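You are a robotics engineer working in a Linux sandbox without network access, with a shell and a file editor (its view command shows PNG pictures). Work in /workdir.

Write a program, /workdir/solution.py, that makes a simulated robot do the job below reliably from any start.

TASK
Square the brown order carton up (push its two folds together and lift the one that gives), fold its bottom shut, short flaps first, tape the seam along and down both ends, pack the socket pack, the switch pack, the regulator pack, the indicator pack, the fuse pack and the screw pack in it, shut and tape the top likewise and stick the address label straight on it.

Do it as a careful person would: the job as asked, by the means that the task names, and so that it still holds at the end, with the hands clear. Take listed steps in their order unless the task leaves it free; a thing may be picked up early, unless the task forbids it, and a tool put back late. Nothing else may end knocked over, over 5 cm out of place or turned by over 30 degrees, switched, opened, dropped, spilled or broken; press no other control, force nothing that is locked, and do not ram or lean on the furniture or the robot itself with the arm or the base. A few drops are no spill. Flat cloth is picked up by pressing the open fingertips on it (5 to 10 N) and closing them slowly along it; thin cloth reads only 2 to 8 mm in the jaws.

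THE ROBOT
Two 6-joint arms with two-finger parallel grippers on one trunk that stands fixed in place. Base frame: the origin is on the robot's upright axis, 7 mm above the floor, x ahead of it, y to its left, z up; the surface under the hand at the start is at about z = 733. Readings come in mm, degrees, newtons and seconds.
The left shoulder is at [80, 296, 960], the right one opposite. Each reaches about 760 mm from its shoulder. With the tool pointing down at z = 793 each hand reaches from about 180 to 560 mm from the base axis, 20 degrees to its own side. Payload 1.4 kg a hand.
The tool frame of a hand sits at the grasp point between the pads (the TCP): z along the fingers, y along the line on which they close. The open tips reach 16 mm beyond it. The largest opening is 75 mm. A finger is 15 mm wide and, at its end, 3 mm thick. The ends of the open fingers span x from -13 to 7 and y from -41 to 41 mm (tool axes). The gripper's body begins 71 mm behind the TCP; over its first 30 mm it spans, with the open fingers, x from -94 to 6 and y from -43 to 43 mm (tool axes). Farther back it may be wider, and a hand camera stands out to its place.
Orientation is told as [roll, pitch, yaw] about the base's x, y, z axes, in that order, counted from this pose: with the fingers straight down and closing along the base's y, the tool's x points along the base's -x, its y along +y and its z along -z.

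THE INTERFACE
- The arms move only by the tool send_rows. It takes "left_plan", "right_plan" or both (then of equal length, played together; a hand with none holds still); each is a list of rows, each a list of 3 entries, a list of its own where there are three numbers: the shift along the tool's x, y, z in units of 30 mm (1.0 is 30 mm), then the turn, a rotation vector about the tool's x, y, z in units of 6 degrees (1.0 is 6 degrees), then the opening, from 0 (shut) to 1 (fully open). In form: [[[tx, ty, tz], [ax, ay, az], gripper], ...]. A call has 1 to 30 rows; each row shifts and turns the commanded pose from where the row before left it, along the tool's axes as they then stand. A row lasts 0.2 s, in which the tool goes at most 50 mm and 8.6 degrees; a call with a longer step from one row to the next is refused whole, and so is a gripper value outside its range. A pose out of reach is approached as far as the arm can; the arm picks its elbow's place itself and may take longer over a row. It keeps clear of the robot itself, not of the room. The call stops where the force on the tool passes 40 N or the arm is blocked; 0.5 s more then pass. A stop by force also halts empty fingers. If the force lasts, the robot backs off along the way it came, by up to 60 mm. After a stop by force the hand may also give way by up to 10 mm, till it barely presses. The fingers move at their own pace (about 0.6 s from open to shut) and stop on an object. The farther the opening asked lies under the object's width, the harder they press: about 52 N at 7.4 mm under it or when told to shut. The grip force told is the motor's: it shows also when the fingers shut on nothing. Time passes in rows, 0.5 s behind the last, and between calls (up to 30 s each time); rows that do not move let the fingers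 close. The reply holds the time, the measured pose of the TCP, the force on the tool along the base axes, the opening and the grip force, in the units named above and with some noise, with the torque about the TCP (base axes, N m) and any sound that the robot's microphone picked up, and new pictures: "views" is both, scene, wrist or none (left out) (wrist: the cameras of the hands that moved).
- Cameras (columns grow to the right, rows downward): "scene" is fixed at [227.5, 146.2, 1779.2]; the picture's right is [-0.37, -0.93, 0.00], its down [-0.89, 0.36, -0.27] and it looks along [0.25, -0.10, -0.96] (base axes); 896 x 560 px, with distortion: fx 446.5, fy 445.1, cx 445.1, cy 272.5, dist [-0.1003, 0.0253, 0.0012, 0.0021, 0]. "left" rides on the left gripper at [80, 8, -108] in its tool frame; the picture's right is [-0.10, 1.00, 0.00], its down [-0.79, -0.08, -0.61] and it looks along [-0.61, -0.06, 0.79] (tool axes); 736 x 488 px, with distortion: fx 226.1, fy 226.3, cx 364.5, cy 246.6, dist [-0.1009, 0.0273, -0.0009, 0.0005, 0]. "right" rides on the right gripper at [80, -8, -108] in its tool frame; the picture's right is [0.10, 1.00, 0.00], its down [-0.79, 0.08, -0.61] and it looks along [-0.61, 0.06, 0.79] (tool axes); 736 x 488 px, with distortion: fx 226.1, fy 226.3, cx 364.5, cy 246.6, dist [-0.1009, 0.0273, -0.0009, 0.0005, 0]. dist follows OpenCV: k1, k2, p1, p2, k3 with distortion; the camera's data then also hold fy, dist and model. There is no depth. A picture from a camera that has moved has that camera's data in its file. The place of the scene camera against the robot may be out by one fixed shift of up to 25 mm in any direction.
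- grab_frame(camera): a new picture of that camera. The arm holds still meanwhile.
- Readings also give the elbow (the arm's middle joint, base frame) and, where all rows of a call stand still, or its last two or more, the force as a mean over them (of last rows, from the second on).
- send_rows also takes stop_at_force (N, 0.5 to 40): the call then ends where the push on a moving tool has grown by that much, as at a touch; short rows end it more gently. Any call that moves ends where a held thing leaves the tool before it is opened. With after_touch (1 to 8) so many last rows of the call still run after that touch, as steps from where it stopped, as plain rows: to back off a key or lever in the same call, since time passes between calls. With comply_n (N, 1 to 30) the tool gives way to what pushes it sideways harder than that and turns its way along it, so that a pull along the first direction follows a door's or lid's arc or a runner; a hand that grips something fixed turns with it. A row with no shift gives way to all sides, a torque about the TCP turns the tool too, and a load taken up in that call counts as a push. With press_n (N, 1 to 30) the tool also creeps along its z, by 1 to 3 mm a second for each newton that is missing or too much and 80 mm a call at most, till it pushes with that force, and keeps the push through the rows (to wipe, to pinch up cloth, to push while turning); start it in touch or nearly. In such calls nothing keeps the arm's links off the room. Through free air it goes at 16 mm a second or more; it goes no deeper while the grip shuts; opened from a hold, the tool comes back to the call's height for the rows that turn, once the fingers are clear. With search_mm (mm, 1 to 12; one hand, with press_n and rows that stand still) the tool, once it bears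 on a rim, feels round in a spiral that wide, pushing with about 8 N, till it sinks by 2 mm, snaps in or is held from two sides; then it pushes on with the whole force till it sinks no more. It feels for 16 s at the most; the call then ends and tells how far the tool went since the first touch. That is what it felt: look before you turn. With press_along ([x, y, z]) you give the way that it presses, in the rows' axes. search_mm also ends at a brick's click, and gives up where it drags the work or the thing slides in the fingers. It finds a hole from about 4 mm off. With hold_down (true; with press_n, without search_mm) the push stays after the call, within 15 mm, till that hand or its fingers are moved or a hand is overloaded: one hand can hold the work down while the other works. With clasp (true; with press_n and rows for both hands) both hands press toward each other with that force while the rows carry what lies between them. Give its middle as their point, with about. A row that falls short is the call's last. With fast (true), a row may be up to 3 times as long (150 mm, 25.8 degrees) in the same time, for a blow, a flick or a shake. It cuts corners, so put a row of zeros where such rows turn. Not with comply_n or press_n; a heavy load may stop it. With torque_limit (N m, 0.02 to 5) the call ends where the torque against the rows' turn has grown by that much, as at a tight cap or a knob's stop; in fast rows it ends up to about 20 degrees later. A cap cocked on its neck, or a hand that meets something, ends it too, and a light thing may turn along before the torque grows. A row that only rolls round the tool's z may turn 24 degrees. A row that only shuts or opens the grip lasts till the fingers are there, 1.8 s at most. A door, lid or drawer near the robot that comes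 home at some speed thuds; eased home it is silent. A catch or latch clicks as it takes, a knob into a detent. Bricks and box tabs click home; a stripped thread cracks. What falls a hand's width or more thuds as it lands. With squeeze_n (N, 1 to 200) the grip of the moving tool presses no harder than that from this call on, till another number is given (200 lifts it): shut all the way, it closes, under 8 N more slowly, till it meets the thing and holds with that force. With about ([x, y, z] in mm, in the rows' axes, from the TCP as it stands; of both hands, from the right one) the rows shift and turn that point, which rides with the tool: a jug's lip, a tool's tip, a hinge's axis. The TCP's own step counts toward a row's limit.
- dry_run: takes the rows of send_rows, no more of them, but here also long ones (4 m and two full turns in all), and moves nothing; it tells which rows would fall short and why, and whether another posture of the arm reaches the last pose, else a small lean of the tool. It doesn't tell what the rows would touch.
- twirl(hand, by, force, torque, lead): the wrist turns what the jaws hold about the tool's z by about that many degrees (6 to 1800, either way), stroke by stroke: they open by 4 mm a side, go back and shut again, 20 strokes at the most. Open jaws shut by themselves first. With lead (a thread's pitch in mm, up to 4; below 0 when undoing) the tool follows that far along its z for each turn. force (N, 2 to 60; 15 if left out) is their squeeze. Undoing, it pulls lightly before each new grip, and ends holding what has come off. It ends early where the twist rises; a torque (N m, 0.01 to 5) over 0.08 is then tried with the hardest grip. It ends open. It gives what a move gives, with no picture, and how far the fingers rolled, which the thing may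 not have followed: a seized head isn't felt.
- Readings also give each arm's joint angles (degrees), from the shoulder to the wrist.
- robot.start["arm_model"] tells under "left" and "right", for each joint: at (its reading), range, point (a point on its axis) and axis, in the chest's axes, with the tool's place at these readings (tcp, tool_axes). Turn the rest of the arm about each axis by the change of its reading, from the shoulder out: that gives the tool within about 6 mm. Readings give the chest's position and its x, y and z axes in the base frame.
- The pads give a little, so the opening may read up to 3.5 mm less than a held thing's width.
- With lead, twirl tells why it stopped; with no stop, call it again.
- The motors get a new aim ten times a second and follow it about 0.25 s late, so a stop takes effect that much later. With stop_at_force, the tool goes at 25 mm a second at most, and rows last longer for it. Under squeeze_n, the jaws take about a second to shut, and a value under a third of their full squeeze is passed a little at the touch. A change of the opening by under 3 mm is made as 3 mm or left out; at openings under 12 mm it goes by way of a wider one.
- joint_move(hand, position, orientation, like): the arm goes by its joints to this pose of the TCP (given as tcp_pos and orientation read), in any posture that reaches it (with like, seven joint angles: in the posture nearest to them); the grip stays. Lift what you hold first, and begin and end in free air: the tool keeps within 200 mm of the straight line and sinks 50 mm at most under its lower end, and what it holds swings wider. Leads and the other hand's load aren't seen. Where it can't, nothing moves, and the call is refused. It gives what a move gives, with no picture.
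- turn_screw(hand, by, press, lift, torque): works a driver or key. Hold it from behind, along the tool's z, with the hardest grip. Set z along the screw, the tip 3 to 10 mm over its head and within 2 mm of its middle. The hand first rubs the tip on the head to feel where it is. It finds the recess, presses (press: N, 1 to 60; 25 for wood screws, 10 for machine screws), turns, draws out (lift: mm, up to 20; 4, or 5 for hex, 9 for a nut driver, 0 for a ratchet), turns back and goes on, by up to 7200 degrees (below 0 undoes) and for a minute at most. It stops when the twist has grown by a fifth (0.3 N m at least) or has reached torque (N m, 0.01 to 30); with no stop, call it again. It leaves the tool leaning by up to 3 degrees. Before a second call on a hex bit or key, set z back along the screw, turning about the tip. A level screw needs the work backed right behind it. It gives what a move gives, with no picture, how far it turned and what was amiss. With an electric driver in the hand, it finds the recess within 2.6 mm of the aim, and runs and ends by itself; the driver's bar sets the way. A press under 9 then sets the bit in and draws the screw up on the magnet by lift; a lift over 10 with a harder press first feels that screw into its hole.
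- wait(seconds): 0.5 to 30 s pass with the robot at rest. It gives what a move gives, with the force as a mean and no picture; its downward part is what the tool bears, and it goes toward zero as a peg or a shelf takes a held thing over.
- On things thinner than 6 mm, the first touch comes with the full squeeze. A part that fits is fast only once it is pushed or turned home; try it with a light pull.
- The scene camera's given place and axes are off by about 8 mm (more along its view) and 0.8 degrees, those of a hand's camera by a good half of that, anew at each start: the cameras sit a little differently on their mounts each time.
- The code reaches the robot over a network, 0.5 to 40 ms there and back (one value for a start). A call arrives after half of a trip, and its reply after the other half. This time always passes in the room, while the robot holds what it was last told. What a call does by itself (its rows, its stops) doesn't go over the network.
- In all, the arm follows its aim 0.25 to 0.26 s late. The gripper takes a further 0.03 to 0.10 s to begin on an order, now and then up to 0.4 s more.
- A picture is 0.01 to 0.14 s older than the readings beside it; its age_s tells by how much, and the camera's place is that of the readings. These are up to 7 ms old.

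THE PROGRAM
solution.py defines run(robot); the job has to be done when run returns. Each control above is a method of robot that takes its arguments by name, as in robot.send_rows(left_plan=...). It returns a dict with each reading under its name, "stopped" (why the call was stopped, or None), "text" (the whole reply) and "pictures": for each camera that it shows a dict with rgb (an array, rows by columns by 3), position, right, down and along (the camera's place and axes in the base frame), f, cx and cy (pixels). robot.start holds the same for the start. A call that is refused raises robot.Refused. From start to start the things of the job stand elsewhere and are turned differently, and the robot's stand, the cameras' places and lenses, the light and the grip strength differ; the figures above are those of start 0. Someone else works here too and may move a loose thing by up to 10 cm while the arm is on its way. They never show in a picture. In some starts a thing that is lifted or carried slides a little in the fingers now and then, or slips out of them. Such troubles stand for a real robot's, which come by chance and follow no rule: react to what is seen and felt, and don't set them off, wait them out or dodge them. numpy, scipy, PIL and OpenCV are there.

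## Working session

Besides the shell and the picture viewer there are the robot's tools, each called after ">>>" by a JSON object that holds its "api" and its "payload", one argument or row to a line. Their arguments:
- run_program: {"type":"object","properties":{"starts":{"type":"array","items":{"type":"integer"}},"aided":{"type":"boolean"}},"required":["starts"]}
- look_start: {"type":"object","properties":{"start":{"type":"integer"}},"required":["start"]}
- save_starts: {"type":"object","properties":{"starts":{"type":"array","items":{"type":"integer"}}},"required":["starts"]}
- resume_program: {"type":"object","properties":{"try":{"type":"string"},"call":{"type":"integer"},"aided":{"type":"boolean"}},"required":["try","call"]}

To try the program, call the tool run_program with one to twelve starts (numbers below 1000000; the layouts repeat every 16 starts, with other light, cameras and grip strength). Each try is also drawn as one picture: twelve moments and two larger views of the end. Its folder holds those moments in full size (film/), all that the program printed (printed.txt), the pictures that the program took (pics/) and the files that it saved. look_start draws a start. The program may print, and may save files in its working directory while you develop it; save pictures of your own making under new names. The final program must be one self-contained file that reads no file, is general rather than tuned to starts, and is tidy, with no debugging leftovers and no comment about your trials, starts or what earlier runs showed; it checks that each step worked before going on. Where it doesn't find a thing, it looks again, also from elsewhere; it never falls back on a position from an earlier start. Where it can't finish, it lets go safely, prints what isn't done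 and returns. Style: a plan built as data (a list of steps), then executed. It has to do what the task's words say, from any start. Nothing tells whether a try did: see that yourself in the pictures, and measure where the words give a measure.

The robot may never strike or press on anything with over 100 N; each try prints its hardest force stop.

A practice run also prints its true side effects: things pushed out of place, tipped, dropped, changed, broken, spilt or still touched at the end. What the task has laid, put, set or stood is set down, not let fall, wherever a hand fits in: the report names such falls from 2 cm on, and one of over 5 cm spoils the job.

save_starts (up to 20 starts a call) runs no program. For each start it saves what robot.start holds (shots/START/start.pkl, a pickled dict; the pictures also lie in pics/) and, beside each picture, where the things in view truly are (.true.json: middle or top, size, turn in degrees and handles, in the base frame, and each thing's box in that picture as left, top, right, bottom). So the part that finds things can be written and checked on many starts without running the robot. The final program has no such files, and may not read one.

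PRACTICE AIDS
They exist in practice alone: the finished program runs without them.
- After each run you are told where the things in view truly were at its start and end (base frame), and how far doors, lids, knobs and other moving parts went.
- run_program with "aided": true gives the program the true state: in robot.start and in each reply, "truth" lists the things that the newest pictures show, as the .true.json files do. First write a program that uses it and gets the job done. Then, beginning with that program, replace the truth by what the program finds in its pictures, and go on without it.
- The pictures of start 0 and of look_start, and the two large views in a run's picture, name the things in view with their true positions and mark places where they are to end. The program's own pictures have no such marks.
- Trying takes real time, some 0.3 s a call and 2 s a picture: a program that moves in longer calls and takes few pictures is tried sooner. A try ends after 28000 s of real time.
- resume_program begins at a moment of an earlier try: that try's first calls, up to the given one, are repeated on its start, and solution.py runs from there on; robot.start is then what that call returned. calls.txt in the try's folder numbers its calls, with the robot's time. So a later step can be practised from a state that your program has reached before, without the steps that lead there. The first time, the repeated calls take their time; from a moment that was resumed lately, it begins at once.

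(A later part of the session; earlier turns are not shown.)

```bash
cd /workdir; cat src/a_kin.py src/b_arm.py
```

```text
import itertools
import math
from functools import lru_cache, partial

import cv2
import numpy as np

HANDS = ("left", "right")
SIDE = {"left": 1.0, "right": -1.0}
EX, EY, EZ = np.eye(3)
NOTHING = np.zeros(3)
DOWN = np.diag([-1.0, 1.0, -1.0])


# ---------------------------------------------------------------- geometry

def vec(*values):
    return np.array(values, float)


def norm(v):
    return math.sqrt(v @ v)


def unit(v):
    return v / max(norm(v), 1e-9)


def cross(a, b):
    return vec(a[1] * b[2] - a[2] * b[1], a[2] * b[0] - a[0] * b[2], a[0] * b[1] - a[1] * b[0])


def cs(degrees):
    return math.cos(math.radians(degrees)), math.sin(math.radians(degrees))


def heading(degrees):
    return vec(*cs(degrees), 0)


def bearing(v):
    return math.degrees(math.atan2(v[1], v[0]))


def wrap(degrees, period=360):
    return (degrees + period / 2) % period - period / 2


def from_rotvec(v):
    return cv2.Rodrigues(np.radians(v))[0]


def rotvec(R):
    return np.degrees(cv2.Rodrigues(R)[0].ravel())


def rot(axis, degrees):
    return from_rotvec(unit(axis) * degrees)


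def angle(R, S):
    return norm(rotvec(R @ S.T))


def from_rpy(rpy):
    return rot(EZ, rpy[2]) @ rot(EY, rpy[1]) @ rot(EX, rpy[0]) @ DOWN


def tool(z, x):
    """Tool axes with the fingers along z and the camera on the side of x."""
    z = unit(z)
    y = unit(cross(z, x))
    return np.array([cross(y, z), y, z]).T


def aim(azimuth, pitch, roll=0):
    """Tool axes with the fingers pitched below a compass direction, camera underneath."""
    e, (c, s) = heading(azimuth), cs(pitch)
    return tool(e * c - EZ * s, -e * s - EZ * c) @ rot(EZ, roll)


def rectangle(x0, x1, y0, y1):
    return np.array([(x0, y0), (x1, y0), (x1, y1), (x0, y1)], float)


def disc(x, y, radius, sides=20):
    return np.array([vec(x, y) + radius * vec(*cs(360 * i / sides)) for i in range(sides)])


def prism(outline, low, high):
    """Corners of a convex prism: the lower ring, then the upper."""
    return np.array([[(*corner, z) for corner in outline] for z in (low, high)], float)


def block(x0, x1, y0, y1, z0=0, z1=1):
    return prism(rectangle(x0, x1, y0, y1), z0, z1)


def faces(solid):
    """Outward normals and offsets of a prism's sides, bottom and top."""
    low, high = solid
    sides = np.cross(np.roll(low, -1, 0) - low, high - low)
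    end = cross(low[1] - low[0], low[2] - low[1])
    normals, points = np.vstack([sides, end, end]), np.vstack([low, low[0], high[0]])
    outward = np.sign(((points - solid.mean((0, 1))) * normals).sum(1))
    normals = normals * (outward / np.linalg.norm(normals, axis=1))[:, None]
    return normals, (normals * points).sum(1)


def pierced(planes, origin, rays):
    """Which rays from the origin meet a convex solid."""
    normals, offsets = planes
    rate = rays @ normals.T
    reach = (offsets - normals @ origin) / np.where(abs(rate) < 1e-9, 1e-9, rate)
    return np.where(rate < -1e-9, reach, 0).max(-1) < np.where(rate > -1e-9, reach, np.inf).min(-1)


def solve(residuals, x, spread, noise, rounds=3, centre=None):
    """Robust Gauss-Newton fit, each parameter tied to its centre with the given spread."""
    x = np.array(x, float)
    centre = x.copy() if centre is None else centre
    for _ in range(rounds):
        r = residuals(x) / noise
        J = np.array([residuals(x + step) / noise - r for step in np.diag(spread) * 1e-3]) * 1e3
        weighted = J / (1 + r * r)
        x -= spread * np.linalg.solve(weighted @ J.T + np.eye(len(x)), weighted @ r + (x - centre) / spread)
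    return x, residuals(x)


# ---------------------------------------------------------------- the arm's build

Q_LOW = vec(-148, -88, 22, -88, 4, -118)
Q_MAX = vec(173, 118, 175, 88, 178, 118)
UPPER, FORE, FORE_BEND, WRIST, HAND, CRANK = 264.0, 252.24, 13.76, 74.0, 166.3, 44.0
TIP = vec(0, 0, 15)
PAD = vec(5, 0, 15)
CAMERA = vec(80, 0, -108)


def shoulder(hand):
    return vec(60, 300 * SIDE[hand], 960)


def chain(hand, q):
    """The tool's place and axes, and a point on each joint's axis with that axis."""
    s = SIDE[hand]
    out, across = heading(-s * q[0]), heading(90 - s * q[0])
    upper, fore, link = (out * cs(t)[1] + EZ * cs(t)[0] for t in (q[1], q[1] + q[2] - FORE_BEND, q[1] + q[2] + q[3]))
    root = shoulder(hand) + 20 * out
    elbow = root + UPPER * upper
    cuff = elbow + FORE * fore
    wrist = cuff + WRIST * link
    z, hinge = link * cs(q[4])[1] - s * across * cs(q[4])[0], cross(across, link)
    x = hinge * cs(q[5])[0] - s * cross(z, hinge) * cs(q[5])[1]
    return (wrist + HAND * z + CRANK * x, np.array([x, cross(z, x), z]).T,
            np.array([shoulder(hand), root, elbow, cuff, wrist, wrist]),
            np.array([-s * EZ, across, across, across, -s * hinge, -s * z]))


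def fk(hand, q):
    return chain(hand, q)[:2]


def ik(hand, p, R):
    """Joint angles for a tool pose; beyond reach the elbow angle goes on falling."""
    s, x, z = SIDE[hand], R[:, 0], R[:, 2]
    wrist = p - HAND * z - CRANK * x - shoulder(hand)
    azimuth = bearing(wrist)
    out, across = heading(azimuth), heading(azimuth + 90)
    tilt = bearing((z[2], z @ out))
    c, n = cs(tilt)
    hinge = out * c - EZ * n
    u, v = wrist @ out - 20 - WRIST * n, wrist[2] - WRIST * c
    length = math.hypot(u, v)
    bend = math.degrees(math.acos(max(-1, min(1, (length ** 2 - UPPER ** 2 - FORE ** 2) / (2 * UPPER * FORE)))))
    lift = bearing((v, u)) - bearing((UPPER + FORE * cs(bend)[0], FORE * cs(bend)[1]))
    return vec(-s * azimuth, lift, bend + FORE_BEND - max(0, length - UPPER - FORE),
               wrap(tilt - lift - bend - FORE_BEND),
               90 + s * math.degrees(math.asin(max(-1, min(1, z @ across)))),
               -s * bearing((x @ hinge, x @ cross(z, hinge))))


def gravity(hand, q):
    """The torque (N m) that the arm's own weight puts on each joint."""
    _, R, (_, root, elbow, cuff, wrist, _), axes = chain(hand, q)
    weight, moment, torque = 1.1, 62.5 * R[:, 2], np.zeros(6)
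    for joint, mass, span in ((4, 0, NOTHING), (3, .47, wrist - cuff), (2, .98, cuff - elbow), (1, 1.47, elbow - root)):
        moment = moment + (weight + mass / 2) * span
        weight += mass
        torque[joint] = 9.81e-3 * cross(EZ, moment) @ axes[joint]
    return torque


def joint_torques(hand, q, force, at):
    p, R, points, axes = chain(hand, q)
    return (np.cross(p + R @ at - points, force) * axes).sum(1) / 1000


# ---------------------------------------------------------------- soft-arm control

STIFFNESS = np.radians([80, 80, 80, 10, 10, 10])    # N m a degree
FRICTION = vec(.28, .62, .56, .5, .45, .4)          # degrees of lag that move a joint
FLEX = vec(.04, .04, .04, .1, .1, .1)               # share of the lag that no encoder sees
# Joint offsets, sag of joints 2 to 5, shift and tilt of the arm's foot, shift and turn of its camera.
TRIM = np.concatenate([np.zeros(6), (.04, .05, .6, .9), np.zeros(11)])
TRIM_SPREAD = vec(1, 1, 1, 5, 2, 4, .1, .1, .3, .3, 4, 4, 4, 1, 1, 5, 5, 5, .4, .4, .4)
# Balls (x, y, z, radius in the tool's axes) that fill a finger, and the gripper's body with its camera.
FINGER = np.array([(0, 1, 11, 4), (-8, 4, -10, 9), (-8, 14, -50, 14), (-42, 14, -45, 14), (-78, 14, -62, 14)])
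PALM = np.array([(x, y, -84, 19) for x in (-12, -44, -76) for y in (-25, 25)]
                + [(-44, 0, -125, 30), (82, 0, -112, 16), (52, 0, -118, 14)])
TIP_BALLS, WRIST_BALL = 4, 2 * len(FINGER) + len(PALM)
ARM_BALLS = WRIST_BALL + 11


class Trouble(Exception):
    """A step did not do what it was meant to."""


def balls(hand, q, width=0):
    """Balls that fill the fingers, the gripper's body, the wrist, the forearm and the upper arm."""
    p, R, (_, root, elbow, cuff, wrist, _), axes = chain(hand, q)
    finger = FINGER + (0, width / 2, 0, 0)
    local = np.vstack([np.hstack([finger, finger * (1, -1, 1, 1)]).reshape(-1, 4), PALM])
    arm = [(*wrist, 31), (*(wrist + 62 * SIDE[hand] * axes[4]), 34), (*cuff, 42)]
    arm += [(*(cuff + (elbow - cuff) * t), 38) for t in (.25, .5, .75)]
    arm += [(*(elbow + (root - elbow) * t), 55) for t in (0, .2, .4, .6, .8)]
    return np.vstack([np.column_stack([p + local[:, :3] @ R.T, local[:, 3]]), arm])


def apart(a, b):
    """The least gap between two sets of balls."""
    return (np.linalg.norm(a[:, None, :3] - b[:, :3], axis=-1) - a[:, 3:] - b[:, 3]).min()


class Scene:
    """Convex solids that the arms have to keep clear of."""

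    def __init__(self, solids):
        normals, offsets = zip(*map(faces, solids))
        self.normals, self.offsets = np.vstack(normals), np.concatenate(offsets)
        self.firsts = np.cumsum([0, *map(len, offsets)])[:-1]

    def room(self, spheres):
        beyond = np.maximum.reduceat(spheres[:, :3] @ self.normals.T - self.offsets, self.firsts, 1)
        return (beyond - spheres[:, 3:]).min()


# The trunk; and the trunk and the shoulders with the margin that the robot keeps from them.
BODY = block(-100, 145, -425, 425, 600, 890)
GUARD = Scene([BODY, block(-100, 167, -435, 435, 600, 862),
               *(prism(disc(*shoulder(hand)[:2], 70, 8), 600, 1025) for hand in HANDS)])


class Way:
    """A goal for a hand: its point `at` lies on `point` and pushes there with `force`."""

    def __init__(self, point, R, at=NOTHING, grip=None, force=NOTHING):
        self.point, self.R, self.at, self.grip, self.force = point, R, at, grip, force
        self.p = point - R @ at

    def but(self, shift=NOTHING, **changes):
        return Way(**{**dict(point=self.point + shift, R=self.R, at=self.at, grip=self.grip, force=self.force),
                      **changes})

    def on(self, origin, axes):
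        """The same goal, taken as given in a thing's own axes, for that thing at this pose."""
        return Way(origin + axes @ self.point, axes @ self.R, self.at, self.grip, axes @ self.force)

    def toward(self, other, t):
        start = self.p + self.R @ other.at
        return Way(start + (other.point - start) * t, from_rotvec(rotvec(other.R @ self.R.T) * t) @ self.R,
                   other.at, other.grip, self.force + (other.force - self.force) * t)


def listed(route):
    return route if isinstance(route, list) else [route]


class Arm:
    """Turns readings into true places, and true goals and pushes into commands."""

    def __init__(self, hand, reply):
        self.hand, self.trim, self.lead = hand, TRIM.copy(), np.zeros(6)
        self.unload()
        self.read(reply, True)
        self.grip = min(75, self.width)

    def unload(self):
        """The load is a weight and its place in the tool's axes; the cargo is the balls that fill what is held."""
        self.load, self.cargo = (0, NOTHING), np.zeros((0, 4))

    def read(self, reply, halted=False):
        self.reading = {"position": reply[self.hand + "_tcp_pos"], "orientation": reply[self.hand + "_orientation"],
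                        "like": reply[self.hand + "_joint angles"]}
        self.told = vec(*self.reading["position"]), from_rpy(self.reading["orientation"])
        self.width = reply[self.hand + "_grip_width"]
        if halted:
            self.sent = self.told
        q = ik(self.hand, *self.told)
        self.lag = ik(self.hand, *self.sent) - q
        self.q = q - FLEX * self.lag
        if halted:
            self.rest()

    def rest(self):
        self.goal, self.q_goal = self.posture(self.q), self.q

    def made_up(self, q, p, R, sense):
        """The robot makes up for a wrist offset by a shift of the tool, as far as a small change of the joints can."""
        change = ik(self.hand, p + sense * 3.6 * self.trim[3] * EX, R) - q
        return q + change / max(1, abs(change).max() / 7.8)

    def place(self, q):
        trim, foot = self.trim, shoulder(self.hand)
        q = q + trim[:6] + vec(0, *trim[6:10], 0) * gravity(self.hand, q)
        p, R = fk(self.hand, self.made_up(q, *fk(self.hand, q), 1))
        lean = from_rotvec(vec(*trim[13:15], 0))
        return foot + trim[10:13] + lean @ (p - foot), lean @ R

    def joints(self, way):
        trim, foot = self.trim, shoulder(self.hand)
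        lean = from_rotvec(vec(*trim[13:15], 0))
        pose = foot + lean.T @ (way.p - foot - trim[10:13]), lean.T @ way.R
        q = self.made_up(ik(self.hand, *pose), *pose, -1) - trim[:6]
        return q - vec(0, *trim[6:10], 0) * gravity(self.hand, q)

    def posture(self, q, grip=None):
        return Way(*self.place(np.array(q, float)), grip=grip)

    def point(self, at=None):
        p, R = self.place(self.q)
        return p + R @ (self.goal.at if at is None else at)

    def balls(self, way):
        own = balls(self.hand, ik(self.hand, way.p, way.R), self.width if way.grip is None else way.grip)
        return np.vstack([own, np.column_stack([way.p + self.cargo[:, :3] @ way.R.T, self.cargo[:, 3]])])

    def leeway(self, q, grip):
        """How far the hand stays from where the robot would stop it for its own body's sake."""
        return GUARD.room(balls(self.hand, q, self.width if grip is None else grip)[:WRIST_BALL + 3])

    def slack(self, way):
        """How far the joints stay from their limits, and the hand from the body."""
        q = self.joints(way)
        q = np.array([q + self.strain(q, way), q, q + self.trim[:6]])
        return min(((q - Q_LOW) * (1, 1, .5, 1, 1, 1)).min(), (Q_MAX - q).min(), self.leeway(q[0], way.grip))

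    def strain(self, q, way):
        """How far the command has to lie beyond the goal to give its push and carry the load."""
        weight, middle = self.load
        torque = joint_torques(self.hand, q, way.force, way.at) + joint_torques(self.hand, q, EZ * weight, middle)
        return torque / STIFFNESS * (1 + FLEX)

    def aims(self, ways):
        aims = [ik(self.hand, *self.sent)]
        worst = (0,)  #DEV
        for way in ways:
            q = self.joints(way)
            self.lead = np.clip(self.lead + 3 * (q - self.q_goal), -FRICTION, FRICTION)
            self.q_goal, self.goal = q, way
            wanted = q + self.strain(q, way) + self.lead
            aims.append(np.clip(wanted, Q_LOW, Q_MAX))
            worst = max(worst, (abs(aims[-1] - wanted).max(), tuple(wanted.round()), tuple(way.point.round())))  #DEV
        if worst[0] > .5: print('  !limit', self.hand, *map(np.array, worst[1:]))  #DEV
        return aims

    def stride(self, qa, qb):
        """The length of a step, as a share of the longest row."""
        (p, R), (r, S) = fk(self.hand, qa), fk(self.hand, qb)
        return max(norm(p - r) / 46, angle(R, S) / 8)

    def row(self, q, grip):
        (p0, R0), (p, R) = self.sent, fk(self.hand, q)
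        self.sent = p, R
        self.grip = self.grip if grip is None else grip
        return [(R0.T @ (p - p0) / 30).tolist(), (rotvec(R0.T @ R) / 6).tolist(), float(np.clip(self.grip / 75, 0, 1))]

    def steps(self, a, b, speed, turn):
        strain = self.strain(self.joints(b), b) - self.strain(self.joints(a), a)
        far = max(norm(b.p - a.p), norm(b.point - a.p - a.R @ b.at))
        pushing = abs(strain / vec(1, 1, 1, 3, 3, 3)).max()
        return max(1, math.ceil(max(far / speed, angle(a.R, b.R) / turn) + pushing))

    def swing(self, route, speed, turn):
        path = []
        for a, b in zip([self.goal] + route, route):
            qa, qb = self.joints(a), self.joints(b)
            ways = [self.posture(q) for q in np.linspace(qa, qb, 13)]
            pace = max(max(norm(u.p - v.p) / speed, angle(u.R, v.R) / turn) for u, v in zip(ways, ways[1:]))
            path += [self.posture(q, b.grip) for q in np.linspace(qa, qb, math.ceil(12 * pace) + 1)[1:-1]] + [b]
        return [way.but(grip=None) if i < 2 and (way.grip or 0) > self.grip else way
                for i, way in enumerate(path[:-1])] + path[-1:]


class Rig:
    """Both arms together. Speeds are in millimetres and degrees a row."""

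    def __init__(self, robot):
        self.robot, self.heard = robot, ""
        self.arm = {hand: Arm(hand, robot.start) for hand in HANDS}
        self.left, self.right = self.arm.values()

    def play(self, paths, **options):
        count = max(map(len, paths.values()))
        paths = {hand: (path + path[-1:] * count)[:count] for hand, path in paths.items()}
        aims = {hand: self.arm[hand].aims(path) for hand, path in paths.items()}
        beats = []
        for i in range(count):
            stride = max(self.arm[hand].stride(q[i], q[i + 1]) for hand, q in aims.items())
            parts = 1 if stride < 1 else math.ceil(1.3 * stride)
            beats += [(i, (k + 1) / parts) for k in range(parts)]
        for first in range(0, len(beats), 30):
            reply = self.call("send_rows", **options, **{
                hand + "_plan": [self.arm[hand].row(q[i] + (q[i + 1] - q[i]) * t, paths[hand][i].grip)
                                 for i, t in beats[first:first + 30]] for hand, q in aims.items()})
        return reply

    def call(self, control, **arguments):
        try:
            reply = getattr(self.robot, control)(**arguments)
        except self.robot.Refused as refusal:
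            for arm in self.arm.values():
                arm.sent = arm.told
            raise Trouble(f"the robot refused a move: {refusal}") from None
        self.heard += "".join(line for line in reply["text"].splitlines() if line.startswith("heard"))
        stopped = reply["stopped"] or ("out of reach" in reply["text"] and "a pose was out of reach")
        for arm in self.arm.values():
            arm.read(reply, bool(stopped))
        if stopped:
            raise Trouble(stopped)
        return reply

    def move(self, speed=30, turn=6, **routes):
        """Straight legs through each hand's ways; the hands keep in step."""
        routes = {hand: [self.arm[hand].goal] + listed(route) for hand, route in routes.items()}
        paths = {hand: [] for hand in routes}
        for i in range(1, max(map(len, routes.values()))):
            legs = {hand: (route + route[-1:] * i)[i - 1:i + 1] for hand, route in routes.items()}
            count = max(self.arm[hand].steps(a, b, speed, turn) for hand, (a, b) in legs.items())
            for hand, (a, b) in legs.items():
                paths[hand] += [a.toward(b, (k + 1) / count) for k in range(count)]
        self.play(paths)

    def swing(self, speed=38, turn=6.8, **routes):
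        """By the joints, for long ways through free air."""
        self.play({hand: self.arm[hand].swing(listed(route), speed, turn) for hand, route in routes.items()})

    def jaws(self, hand, grip, rows=4, **options):
        self.play({hand: [self.arm[hand].goal.but(grip=grip)] * rows}, **options)

    def pictures(self, hands):
        return self.play({hand: [self.arm[hand].goal] for hand in hands}, views="wrist")["pictures"]

    def wait(self, seconds):
        self.call("wait", seconds=seconds)

    def anchor(self):
        """Rows are steps from the last command; this makes that command known again after a stop."""
        for hand, arm in self.arm.items():
            arm.sent = arm.told
            self.call("joint_move", hand=hand, **arm.reading)
```

```bash
cd /workdir; cat src/c_see.py src/d_world.py
```

```text
# ---------------------------------------------------------------- seeing

def colours(shift=0.0, card=.4):
    """Lowest and highest hue, saturation and brightness (the table's is 1), for the packs' shift of hue
    and the carton's saturation."""
    return {"brown": ((20, .55 * card, .22), (46, card + .25, 9)),
            "green": ((90, .28, .15), (150, 1, 9)),
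            "yellow": ((39 + shift / 2, 1.1 * card, .18), (64, 1, 9)),
            "orange": ((11 + shift, 1.22 * card, .16), (32 + shift, 1, 9)),
            "red": ((-24, .38, .15), (11 + shift, 1, 9)),
            "navy": ((185, .11, .1), (245, .7, 1)),
            "pale": ((-40, 0, .15), (320, .55 * card, 9)),
            "scarlet": ((-22, .3, .15), (15, 1, 9)),
            "amber": ((17, card + .1, .15), (42, 1, 9))}


def lookup(image, pixels):
    pixels = pixels.astype(np.float32)
    return cv2.remap(image, pixels[..., 0], pixels[..., 1], cv2.INTER_LINEAR) / np.float32(255)


def hue_image(rgb):
    hsv = cv2.cvtColor(rgb.astype(np.float32), cv2.COLOR_RGB2HSV)
    hsv[..., 0] = (hsv[..., 0] + 40) % 360 - 40
    return hsv


def own_hand(width):
    """Solids, in the tool's axes, that cover the gripper as its own camera sees it."""
    parts = [block(-98, 10, -56, 56, -110, -62), block(-80, -6, -40, 40, -260, -110)]
    for side in (1, -1):
        inner = width / 2 - 2
        parts.append(np.array([block(-90, 10, inner, inner + 46, -70, 0)[0],
                               block(-9, 10, inner, inner + 9, 0, 19)[1]]) * (1, side, 1))
    return parts


class View:
    """A hand camera's picture, free of distortion, whose place follows the arm's trim."""

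    def __init__(self, picture, arm, other):
        self.arm, self.q = arm, arm.q
        p, R = arm.told
        self.seat = (R.T @ (picture["position"] - p),
                     R.T @ np.array([picture[axis] for axis in ("right", "down", "along")]).T)
        self.focus, self.middle = vec(picture["f"], picture.get("fy", picture["f"])), vec(picture["cx"], picture["cy"])
        lens = np.vstack([np.column_stack([np.diag(self.focus), self.middle]), EZ])
        raw = cv2.undistort(picture["rgb"], lens, vec(*picture.get("dist", np.zeros(5))))
        self.rgb = cv2.GaussianBlur(raw, (0, 0), .6)
        self.free = self.unblocked(raw.any(-1), other)

    def pose(self):
        p, R = self.arm.place(self.q)
        return p + R @ (self.seat[0] + self.arm.trim[15:18]), R @ from_rotvec(self.arm.trim[18:]) @ self.seat[1]

    def rays(self, pixels):
        """Unit rays in the camera's axes."""
        rays = np.concatenate([(pixels - self.middle) / self.focus, np.ones((*pixels.shape[:-1], 1))], -1)
        return rays / np.linalg.norm(rays, axis=-1, keepdims=True)

    def project(self, points):
        eye, axes = self.pose()
        local = (points - eye) @ axes
        return local[..., :2] / np.maximum(local[..., 2:], .1) * self.focus + self.middle

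    def unblocked(self, filled, other):
        """The part of the picture that neither hand nor arm hides."""
        height, width = filled.shape
        rays = self.rays(np.stack(np.meshgrid(np.arange(1.5, width, 4), np.arange(1.5, height, 4)), -1))
        hidden = np.zeros(rays.shape[:2], bool)
        for solid in own_hand(self.arm.width):
            hidden |= pierced(faces(solid), self.seat[0] + self.arm.trim[15:18], rays @ self.seat[1].T)
        eye, axes = self.pose()
        own, others = (arm.balls(arm.posture(arm.q))[:ARM_BALLS] for arm in (self.arm, other))
        for *centre, radius in (*others, *own[WRIST_BALL:]):
            local = (centre - eye) @ axes
            hidden |= rays @ local > math.sqrt(max(0, local @ local - (radius + 10) ** 2))
        shown = cv2.resize((~hidden).astype(np.uint8), (width, height)) & filled
        return 255 * cv2.erode(shown, np.ones((5, 5)))

    def tint(self):
        """The colour cast, from the many grey pixels."""
        pixels = self.rgb[::4, ::4].reshape(-1, 3)
        logs = np.log(pixels[(pixels.max(1) < 245) & (pixels.min(1) > 25)])
        return np.exp(np.median(logs - logs.mean(1, keepdims=True), 0))

    def balance(self, grey, limits):
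        self.grey = grey
        hsv = hue_image(self.rgb / 255 / grey)
        self.mask = {colour: cv2.inRange(hsv, *span) & self.free for colour, span in limits.items()}
        self.mask["white"] = (np.clip(160 * (hsv[..., 2] * (1 - hsv[..., 1]) - .3), 0, 255)).astype(np.uint8) & self.free


class Thing:
    """Something made of coloured prisms. On the table, x is its place, its turn and whatever else shapes it;
    in a hand, x is how far it has slid and turned between the jaws."""

    def __init__(self, name, world, build, x=NOTHING, weight=(0, NOTHING), bulk=()):
        self.name, self.world, self.build, self.x = name, world, build, np.array(x, float)
        self.weight, self.bulk = weight, np.array(bulk, float)
        self.holder = self.grasp = self.source = None

    def seat(self, x=None):
        """The tool's pose in the thing's own axes."""
        x = self.x if x is None else x
        return Way(self.grasp.p + self.grasp.R @ (x[0], 0, x[1]), self.grasp.R @ rot(EY, x[2]))

    def pose(self, x=None):
        if self.holder is None:
            return self.world.pose(self.x if x is None else x)
        (p, R), seat = self.holder.place(self.holder.q), self.seat(x)
        return p - R @ seat.R.T @ seat.p, R @ seat.R.T

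    def parts(self, x=None):
        x = self.x if x is None else x
        origin, axes = self.pose(x)
        return [(colour, origin + solid @ axes.T) for colour, solid in self.build(*x[3:])]

    def corners(self, x=None):
        return np.vstack([solid.reshape(-1, 3) for _, solid in self.parts(x)])


def outline(solid, eye):
    """The pairs of corners that bound a prism as seen from the eye, each pair in the same sense."""
    normals, offsets = faces(solid)
    front, n = normals @ eye > offsets, solid.shape[1]
    rays = solid.reshape(-1, 3) - eye
    return [(a, b) if cross(rays[a], rays[b]) @ rays.mean(0) < 0 else (b, a) for i in range(n)
            for a, b, other in ((i, (i + 1) % n, n), (n + i, n + (i + 1) % n, n + 1), (i, n + i, (i - 1) % n))
            if front[i] != front[other]]


def edges(view, thing, things, radius):
    """Where the thing's outline truly runs: the two corners of each edge and a ray that touches it.
    Also gives the number of outline points that were in sight."""
    eye, found, first, tried = view.pose()[0], [np.zeros((0, 5))], 0, 0
    parts = thing.parts()
    hiding = [faces(solid) for other in things if other is not thing for _, solid in other.parts()]
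    for colour, solid in parts:
        corners, start = solid.reshape(-1, 3), first
        first += len(corners)
        spots = [(i, j, t) for i, j in outline(solid, eye) for length in [norm(corners[i] - corners[j])] if length > 8
                 for t in np.linspace(0, 1, int(length / (5 + length / 30)) + 2)[1:-1]]
        if not colour or not spots:
            continue
        i, j, t = map(np.array, zip(*spots))
        along = corners[j] - corners[i]
        points = corners[i] + t[:, None] * along
        outward = np.cross(along, points - eye)
        outward *= (np.sign(((points - corners.mean(0)) * outward).sum(1)) / np.linalg.norm(outward, axis=1))[:, None]
        pixels = view.project(points)
        keep = lookup(view.free, pixels[None])[0] > .5
        if not keep.any():
            continue
        for planes in hiding + [faces(other) for shade, other in parts if shade and other is not solid]:
            keep &= ~pierced(planes, eye, points + 2 * outward - eye)
        tried += keep.sum()
        normals = (view.project(points + along * 1e-3) - pixels)[:, ::-1] * (1, -1)
        normals *= (np.sign(((view.project(points + outward) - pixels) * normals).sum(1))
                    / (np.linalg.norm(normals, axis=1) + 1e-12))[:, None]
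        scale = np.clip(np.linalg.norm(points - eye, axis=1, keepdims=True) / 226, .25, 1)
        good, true = crossings(view, colour, pixels, normals, round(radius / scale.mean()))
        found.append(np.column_stack([start + i, start + j, scale * view.rays(true)])[keep & good])
    found = np.vstack(found)
    return (found[:, 0].astype(int), found[:, 1].astype(int), found[:, 2:]), tried


def crossings(view, colour, pixels, normals, radius):
    """Along each normal: whether the colour gives way to something grey, and exactly where."""
    steps = np.arange(-radius - 4, radius + 4.1, .5)
    lines = pixels[:, None] + steps[:, None] * normals[:, None]
    total = np.cumsum(lookup(view.mask[colour], lines), 1)
    drop = (2 * total[:, 8:-8] - total[:, 2:-14] - total[:, 14:-2]) / 6 * (1 - .004 * abs(steps[8:-8]))
    near = np.take_along_axis(lines, (drop.argmax(1)[:, None] + np.arange(1, 16))[..., None], 1)
    shades = lookup(view.rgb, near) / view.grey
    inside, outside = shades[:, :3].mean(1), shades[:, -3:].mean(1) + 1e-6
    good = (drop.max(1) > (.08 if colour == "white" else .7)) & (lookup(view.free, near).min(1) > .5)
    telling = inside - outside
    telling -= .95 * outside * ((telling * outside).sum(1) / (outside ** 2).sum(1))[:, None]
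    share = np.einsum("nkc,nc->nk", shades[:, 2:-2] - outside[:, None], telling)
    share = np.clip(share / (((inside - outside) * telling).sum(1)[:, None] + 1e-9), 0, 1)
    return good & (outside.min(1) > .68 * outside.max(1)), near[:, 2] + normals * (share.sum(1)[:, None] / 2 - .25)


def misses(pose, corners, match):
    """How far the matched rays pass outside their edges: in pixels or, from close by, in millimetres."""
    (eye, axes), (i, j, rays) = pose, match
    normals = np.cross(corners[i] - eye, corners[j] - eye)
    return 226 * (normals * (rays @ axes.T)).sum(1) / np.linalg.norm(normals, axis=1)


def refine(thing, views, things, radii=(8, 4, 3), spread=vec(15, 15, 10)):
    """Fits the thing to its outlines; gives the share of the outline that agrees."""
    start = thing.x.copy()
    for radius in radii:
        found = [(view.pose(), *edges(view, thing, things, radius)) for view in views]

        def residuals(x):
            corners = thing.corners(x)
            return np.concatenate([misses(pose, corners, match) for pose, match, _ in found])

        thing.x, r = solve(residuals, thing.x, spread, max(.8, radius / 5), centre=start)
    return float(np.exp(-r * r / 3).sum() / (15 + sum(tried for *_, tried in found)))


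def cover(thing, views, colour, steps):
    """Shifts, turns and folds a large thing until it covers the most of its colour and the least else."""
    worth = [cv2.resize(2 * view.mask[colour].astype(np.float32) - view.free, None, fx=.25, fy=.25,
                        interpolation=cv2.INTER_AREA) / 255 for view in views]
    start = thing.x.copy()

    def score(x):
        solids, total = np.array([solid.reshape(-1, 3) for _, solid in thing.parts(x)]), 0
        for view, chart in zip(views, worth):
            shadow = np.zeros(chart.shape, np.uint8)
            for pixels in np.clip(4 * view.project(solids) - 6, -1e4, 1e4).astype(np.int32):
                cv2.fillConvexPoly(shadow, cv2.convexHull(pixels), 1, shift=4)
            total += chart[shadow > 0].sum()
        return total - 15 * (abs(x - start) / steps).sum()

    best = score(start)
    for scale in (1, 1, 1, 1, 1, .5, .5, .5, .25, .25, .12):
        for step in scale * np.vstack([sign * np.diag(steps)[steps > 1] for sign in (1, -1)]):
            value = score(thing.x + step)
            if value > best:
                best, thing.x = value, thing.x + step
    return best


CELL = 4
GRID = np.stack(np.meshgrid(np.arange(40, 960, CELL), np.arange(-840, 960, CELL), 0, indexing="ij"), -1)[:, :, 0]


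def paint(chart, points, value, origin=GRID[0, 0]):
    """Fills the hull of some points on a chart of the table."""
    cells = (points.reshape(-1, 3) - origin)[:, 1::-1] / CELL
    cv2.fillConvexPoly(chart, cv2.convexHull((16 * cells).astype(np.int32)), value, shift=4)


def gaps(shapes):
    """A function that tells how far points lie from the nearest of these shapes, seen from above."""
    chart = np.ones(GRID.shape[:2], np.uint8)
    for shape in shapes:
        paint(chart, shape, 0)
    chart = CELL * cv2.distanceTransform(chart, cv2.DIST_L2, 5)

    def gap(points):
        cells = np.clip(np.rint((points - GRID[0, 0])[..., :2] / CELL).astype(int), 0, np.array(chart.shape) - 1)
        return chart[cells[..., 0], cells[..., 1]]

    return gap


def overhead(views, colour, z):
    """For each cell of a level plane, the share of the views that show the colour there."""
    seen, count, points = 0, .02, (GRID + z * EZ).astype(np.float32)
    for view in views:
        pixels, sight = view.project(points), view.pose()[0] - points
        weight = np.maximum(sight[..., 2], 0) ** 2 / np.einsum("ijk,ijk->ij", sight, sight)
        seen, count = seen + weight * lookup(view.mask[colour], pixels), count + weight * lookup(view.free, pixels)
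    return (seen / count).astype(np.float32)


def search(thing, views, layers, yaws, allowed, count=3):
    """The places and turns at which the thing best matches the views, seen at a height for each colour."""
    charts = {colour: overhead(views, colour, z) for colour, z in layers.items()}
    charts = {colour: np.maximum(chart, np.percentile(chart, 70)) for colour, chart in charts.items()}
    parts, scores = thing.build(*thing.x[3:]), []
    half = int(max(np.linalg.norm(solid[..., :2], axis=-1).max() for _, solid in parts) / CELL) + 5
    for yaw in yaws:
        score = 0
        for colour, chart in charts.items():
            inside, whole = np.zeros((2, 2 * half + 1, 2 * half + 1), np.uint8)
            for shade, solid in parts:
                for image, value in ((whole, 1), (inside, int(shade == colour))):
                    paint(image, solid @ rot(EZ, yaw).T, value, -half * CELL)
            around = cv2.dilate(whole, cv2.getStructuringElement(cv2.MORPH_ELLIPSE, (7, 7))) - inside
            score = score + cv2.filter2D(chart, -1, inside / inside.sum() - around / around.sum())
        scores.append(score * allowed)
    best, turn, places = np.max(scores, 0), np.argmax(scores, 0), []
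    for _ in range(count):
        cell = np.unravel_index(best.argmax(), best.shape)
        places.append((float(best[cell]), vec(*GRID[cell][:2], yaws[turn[cell]])))
        best[np.linalg.norm(GRID - GRID[cell], axis=-1) < 30] = 0
    return [place for score, place in places if score >= .6 * places[0][0]]


def landmark(views, colour):
    """A small patch of one colour that many views agree on: its place, and each view's ray to it."""
    blobs = []
    for view in views:
        count, labels, stats, middles = cv2.connectedComponentsWithStats(view.mask[colour])
        cut = np.unique(labels[cv2.erode(view.free, np.ones((5, 5)), borderValue=0) < 1])
        eye, axes = view.pose()
        for k in range(1, count):
            ray = view.rays(middles[k])
            far = (eye[2] - 760) / max(-(axes @ ray)[2], .02)
            if k not in cut and stats[k, 4] > 40 and 25 < far * math.sqrt(stats[k, 4] * ray[2] ** 3) / 226 < 130:
                blobs.append((view, ray, eye, axes @ ray, eye + far * axes @ ray))
    options = [(point, [(view, ray) for view, ray, eye, way, _ in blobs if unit(point - eye) @ way > cs(10)[0]])
               for *_, point in blobs]
    return max(options, key=lambda option: len({id(view) for view, _ in option[1]}), default=(NOTHING, []))


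# ---------------------------------------------------------------- the things of the job

PACKS = {"socket pack": ("green", (50, 62, 44)), "switch pack": ("navy", (50, 62, 44)),
         "regulator pack": ("orange", (50, 60, 42)), "indicator pack": ("red", (48, 60, 28)),
         "fuse pack": ("yellow", (48, 60, 32)), "screw pack": ("white", (40, 55, 30))}
# The carton, outside: half its length and width, its board, and a flap's length.
LONG, WIDE, BOARD, FLAP = 113.5, 78.5, 3.5, 75.0
# How high the short flaps' creases lie over the table.
UPTURNED_RIM, UPRIGHT_RIM = 178.0, 106.0
# The length of the table; a wall stands at its right end.
TABLE = 1400


def pack_shape(colour, size):
    x, y, z = size
    return [(colour, block(-x / 2, x / 2, -y / 2, y / 2, z - .1 if colour == "white" else 0, z))]


def lying_carton(opening):
    """The carton on its front wall, top flaps towards x; its end walls stand at the opening angle."""
    c, s = cs(opening)
    inner = [vec(110, BOARD), vec(-110, BOARD), vec(-110 - 150 * c, BOARD + 150 * s), vec(110 - 150 * c, BOARD + 150 * s)]
    walls = []
    for a, b, half in zip(inner, inner[1:] + inner[:1], (128.5, 125, 128.5, 125)):
        out = BOARD * unit(vec(a[1] - b[1], b[0] - a[0]))
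        walls.append(("brown", prism([a, b, b + out, a + out], -half, half)[..., [2, 0, 1]]))
    return walls


def standing_carton(rim, opening, *folds):
    """The carton with four flaps up, folded by these angles: the left, right, far and near one."""
    parts = [block(-WIDE, WIDE, -LONG, LONG, 0, BOARD)] if rim == UPRIGHT_RIM else []
    for side, fold in zip((90, -90, 0, 180), folds):
        out, half, height = (LONG, WIDE, rim) if side % 180 else (WIDE, LONG, rim + BOARD)
        flap = block(-BOARD / 2, BOARD / 2, BOARD - half, half - BOARD, 0, FLAP) @ rot(EY, -fold).T
        parts += [solid @ rot(EZ, side).T for solid in (block(out - BOARD, out, -half, half, 0, height),
                                                        flap + (out - BOARD / 2, 0, height))]
    return [("brown", solid - solid[..., :1] * cs(opening)[0] * EY) for solid in parts]


def tipped_carton():
    """The carton on its back wall, its shut bottom towards x."""
    return [("brown", block(-100, 85, -LONG, LONG, 0, 2 * WIDE))]


# The carton's shape, and what shapes it at first, after each quarter turn away from the robot.
STANCES = [(lying_carton, (90,)), (partial(standing_carton, UPTURNED_RIM), (90, 0, 0, 0, 0)),
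           (tipped_carton, ()), (partial(standing_carton, UPRIGHT_RIM), (90, 0, 0, 0, 0))]
LYING, UPTURNED, TIPPED, UPRIGHT = range(4)
GUN_BULK = [(-45, 0, 30, 16), (-10, 0, 30, 16), (103, 0, 30, 28), (153, 0, 30, 28), (103, 50, 30, 28),
            (153, 50, 30, 28), (195, -15, 27, 25), (233, -33, 15, 14), (233, -33, 45, 14)]


def gun_shape():
    """The tape gun on its side, from the middle of its handle: head, roll, hub and handle."""
    return [(None, prism([(50, -30), (247, -45), (247, -19), (150, 50)], 0, 54)),
            ("amber", prism(disc(128.5, 25, 53), 5.5, 54.5)), ("scarlet", prism(disc(128.5, 25, 33), 54, 55)),
            ("scarlet", block(-59.5, 67, -10, 10, 15, 44.5))]


def feeder_shape():
    """The feeder, from the middle of its label, whose free end lies towards -x."""
    return [(None, block(-33, 85, -60, 60, 0, 75)), ("white", block(-57, 57, -38, 38, 75.4, 75.5))]


def board_shape():
    return [("white", block(0, 70, -210, 210, 0, 450))]


class World:
    """Where the things are, as far as the hands' cameras have shown."""

    def __init__(self, arms):
        self.arms, self.level, self.grey, self.limits = arms, 741.0, {}, colours()
        self.carton, self.stance = Thing("carton", self, lying_carton, (0, 0, 0, 2)), LYING
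        self.gun = Thing("tape gun", self, gun_shape, weight=(4.5, vec(115, 15, 26)), bulk=GUN_BULK)
        self.feeder = Thing("label feeder", self, feeder_shape)
        self.board = Thing("board", self, board_shape)
        self.packs = [Thing(name, self, partial(pack_shape, colour, (x, y, z)), weight=(.8, z / 2 * EZ),
                            bulk=[(i * (x / 2 - 11), j * (y / 2 - 11), 14, 14) for i in (-1, 1) for j in (-1, 1)])
                      for name, (colour, (x, y, z)) in PACKS.items()]
        self.things = [self.carton, self.gun, self.feeder, *self.packs]
        self.corner, self.loose = NOTHING, ()

    def pose(self, x):
        return vec(x[0], x[1], self.level), rot(EZ, x[2])

    def tabletop(self, *bounds):
        """A block in the axes of the table, counted from its near left corner."""
        origin, axes = self.pose(self.corner)
        return origin + block(*bounds) @ axes.T

    def brinks(self):
        return [self.tabletop(-500, 0, -1800, 200), self.tabletop(-500, 900, -20, 400)]

    def solids(self, *without):
        standing = [thing for thing in (*self.things, self.board) if thing not in without and thing.holder is None]
        return [self.tabletop(-600, 900, -TABLE - 300, -TABLE - 20, 0, 900),
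                *(solid for thing in standing for _, solid in thing.parts())]

    def learn_colours(self, views):
        spots = GRID[65:165:2, 80:330:2] + self.level * EZ
        for hand, arm in self.arms.items():
            own = [view for view in views if view.arm is arm]
            tint = np.median([view.tint() for view in own], 0)
            shades = np.vstack([lookup(view.rgb, pixels)[lookup(view.free, pixels) > .9]
                                for view in own for pixels in [view.project(spots)]]) / tint
            self.grey[hand] = tint * np.median(shades.max(1)[shades.min(1) > .75 * shades.max(1)])
        self.balance(views)
        green, brown = (np.median(hue_image(np.vstack([view.rgb[view.mask[colour] > 0][::9] / view.grey
                                                       for view in views])[None])[0], 0) for colour in ("green", "brown"))
        self.limits = colours(float(np.clip(green[0] - 119, -9, 9)), float(brown[1]))
        self.balance(views)

    def balance(self, views):
        for view in views:
            view.balance(self.grey[view.arm.hand], self.limits)
        return views

    def adjust(self, residuals, x, spread, noise, rounds):
        """Fits both arms' trims together with some further unknowns."""
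        left, right = self.arms.values()

        def whole(y):
            left.trim, right.trim = y[:21].copy(), y[21:42].copy()
            return residuals(y[42:])

        y, r = solve(whole, np.concatenate([left.trim, right.trim, x]), np.concatenate([TRIM_SPREAD, TRIM_SPREAD, spread]),
                     noise, rounds, np.concatenate([TRIM, TRIM, x]))
        return y[42:], r

    def trim_roughly(self, views):
        marks = [landmark(views, colour) for colour in ("green", "yellow", "red", "orange")]

        def residuals(x):
            poses = {view: view.pose() for view in views}
            return 226 * np.concatenate([unit((point - poses[view][0]) @ poses[view][1]) - ray
                                         for point, (_, sights) in zip(x.reshape(-1, 3), marks) for view, ray in sights])

        x = np.concatenate([point for point, _ in marks])
        for noise in (15, 4):
            x, r = self.adjust(residuals, x, np.tile((60, 60, 8), len(marks)), noise, 3)

    def trim_finely(self, views, things, radii):
        for radius in radii:
            matches = [(view, k, match) for view in views for k, thing in enumerate(things)
                       for match, _ in [edges(view, thing, self.things, radius)] if len(match[0])]

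            def residuals(x):
                self.level, halos = x[-1], x[3::4]
                for thing, values in zip(things, x[:-1].reshape(-1, 4)):
                    thing.x[:3] = values[:3]
                poses, corners = {view: view.pose() for view in views}, [thing.corners() for thing in things]
                return np.concatenate([misses(poses[view], corners[k], match) - halos[k]
                                       for view, k, match in matches])

            x = vec(*np.ravel([(*thing.x[:3], 0) for thing in things]), self.level)
            r = self.adjust(residuals, x, vec(*(20, 20, 10, .2) * len(things), 20), max(.8, radius / 5), 2)[1]
        return r

    def spot(self, thing, views, known, exact=True):
        """Searches the whole table for a thing, away from those known; gives how well it fits."""
        allowed = np.ones(GRID.shape[:2], np.uint8)
        for other in known:
            for _, solid in other.parts() if other is not thing else ():
                paint(allowed, solid, 0)
        if thing is not self.board:
            paint(allowed, np.vstack([self.board.corners(), self.board.corners() + 400 * EX]), 0)
        layers = {colour: self.level + solid[..., 2].max() for colour, solid in thing.build(*thing.x[3:]) if colour}
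        yaws = range(-180, 180, 6) if thing is self.gun else range(-90, 90, 6)
        if thing is self.board:
            layers, yaws, allowed = {"white": self.level + 10}, range(-24, 25, 3), allowed * (GRID[..., 0] > 540)
        places, fits = search(thing, views, layers, yaws, cv2.erode(allowed, np.ones((7, 7)))), []
        thing.x[:3] = places[0]
        if not exact:
            return None
        for place in places:
            for turn in (0, 90) if thing in self.packs else (0,):
                thing.x[:3] = place + turn * EZ
                fits.append((refine(thing, views, known), list(thing.x)))
        fit, thing.x[:] = max(fits)
        return fit

    def find_corner(self, views):
        """The table's near edge and its ends: the lines along which the picture changes most."""
        chart = np.log(overhead(views, "white", self.level) + .2)
        middles = np.array([thing.corners().mean(0) for thing in self.things])

        def contrast(point, inward, span):
            if ((middles - point) @ inward).min() < 15:
                return -np.inf
            line = point + np.arange(*span, 12)[:, None] * cross(EZ, inward)
            inner, outer = lookup(chart, np.array([np.maximum(line, (140, -999, 0)) + side * inward - GRID[0, 0]
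                                                   for side in (4, -4)])[..., 1::-1] / CELL) * 255
            return np.clip(inner - outer, -.1, .15).sum()

        _, near, yaw = max((contrast(near * EX, heading(yaw), (-450, 650)), near, yaw)
                           for near in range(150, 460, 3) for yaw in np.arange(-22, 22, .5))
        along = heading(yaw + 90)
        ends = [near * EX + ((middles - near * EX) @ along).min() * along - spare * along for spare in range(190, 320, 3)]
        right = max(ends, key=lambda end: contrast(end, along, (-650, -20))
                    + sum(abs(contrast(end + TABLE * along, -along, (x, x + 200))) for x in (20, 220, 420)))
        self.corner = right + TABLE * along + yaw * EZ

    def turn_carton_right(self, views):
        """Of the flat carton's two like turns, takes the one that has its flaps' slits in the right place."""
        origin, axes = self.carton.pose()
        other = vec(*(origin - 150 * axes[:, 1])[:2], wrap(self.carton.x[2] + 180), 2)

        def slits(x):
            origin, axes = self.carton.pose(x)
            points = origin + np.array([[(t, u, 11) for u in range(-56, -23)] for t in (-110, -90, -70, 70, 90, 110)]) @ axes.T
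            lines = [line for view in views for pixels in [view.project(points)]
                     for line in lookup(view.rgb, pixels)[..., 0][lookup(view.free, pixels).min(1) > .5]]
            return np.mean([line.min() / (np.median(line) + 1e-6) for line in lines])

        self.carton.x = min(self.carton.x, other, key=slits)

    def survey(self, views):
        self.learn_colours(views)
        self.trim_roughly(views)
        self.spot(self.board, views, [], False)
        for i, thing in enumerate(self.things):
            self.spot(thing, views, self.things[:i], False)
        self.turn_carton_right(views)
        self.trim_finely(views, self.things, (14, 8, 5))
        self.turn_carton_right(views)
        fits = {thing: self.spot(thing, views, self.things) for thing in self.things[1:]}
        r = self.trim_finely(views, [self.carton, *(thing for thing in fits if fits[thing] > .25)], (4, 3))
        self.spot(self.board, views, [], False)
        self.find_corner(views)
        return fits, r

    def find_carton(self, views):
        """Fits the carton's place, turn and squareness, and the folds of its loose flaps."""
        carton = self.carton
        stiff = self.stance == UPRIGHT or self.stance == UPTURNED and carton.x[4] > 60
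        steps = vec(25, 25, 12, 20 if self.stance == LYING else .9 if stiff else 4,
                    *(30 if i in self.loose else .01 for i in range(4, 8)))[:len(carton.x)]
        cover(carton, views, "brown", steps)
        fit = refine(carton, views, self.things, spread=vec(15, 15, 10, *steps[3:] / 5))
        if stiff:
            carton.x[3] = np.clip(carton.x[3], 87, 93)
        return fit

    def stand(self, stance, place):
        self.stance, (self.carton.build, shape) = stance, STANCES[stance]
        self.carton.x = vec(*place[:3], *shape)

    def find(self, thing, views, anywhere=True):
        """Looks for a thing where it was and then everywhere; tells whether it was found."""
        before = thing.x.copy()
        if thing is self.carton:
            fit = self.find_carton(views)
        else:
            fit = refine(thing, views, self.things, (12, 6, 3))
            near = fit, list(thing.x)
            if fit < .6 and anywhere:
                fit, thing.x[:] = max(near, (self.spot(thing, views, self.things) - .1, list(thing.x)))
        note(self, thing, before, fit)  #DEV
        found = fit >= .3 and (anywhere or abs(thing.x - before)[:3].max() < 12)
        if not found:
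            thing.x = before
        return found
```

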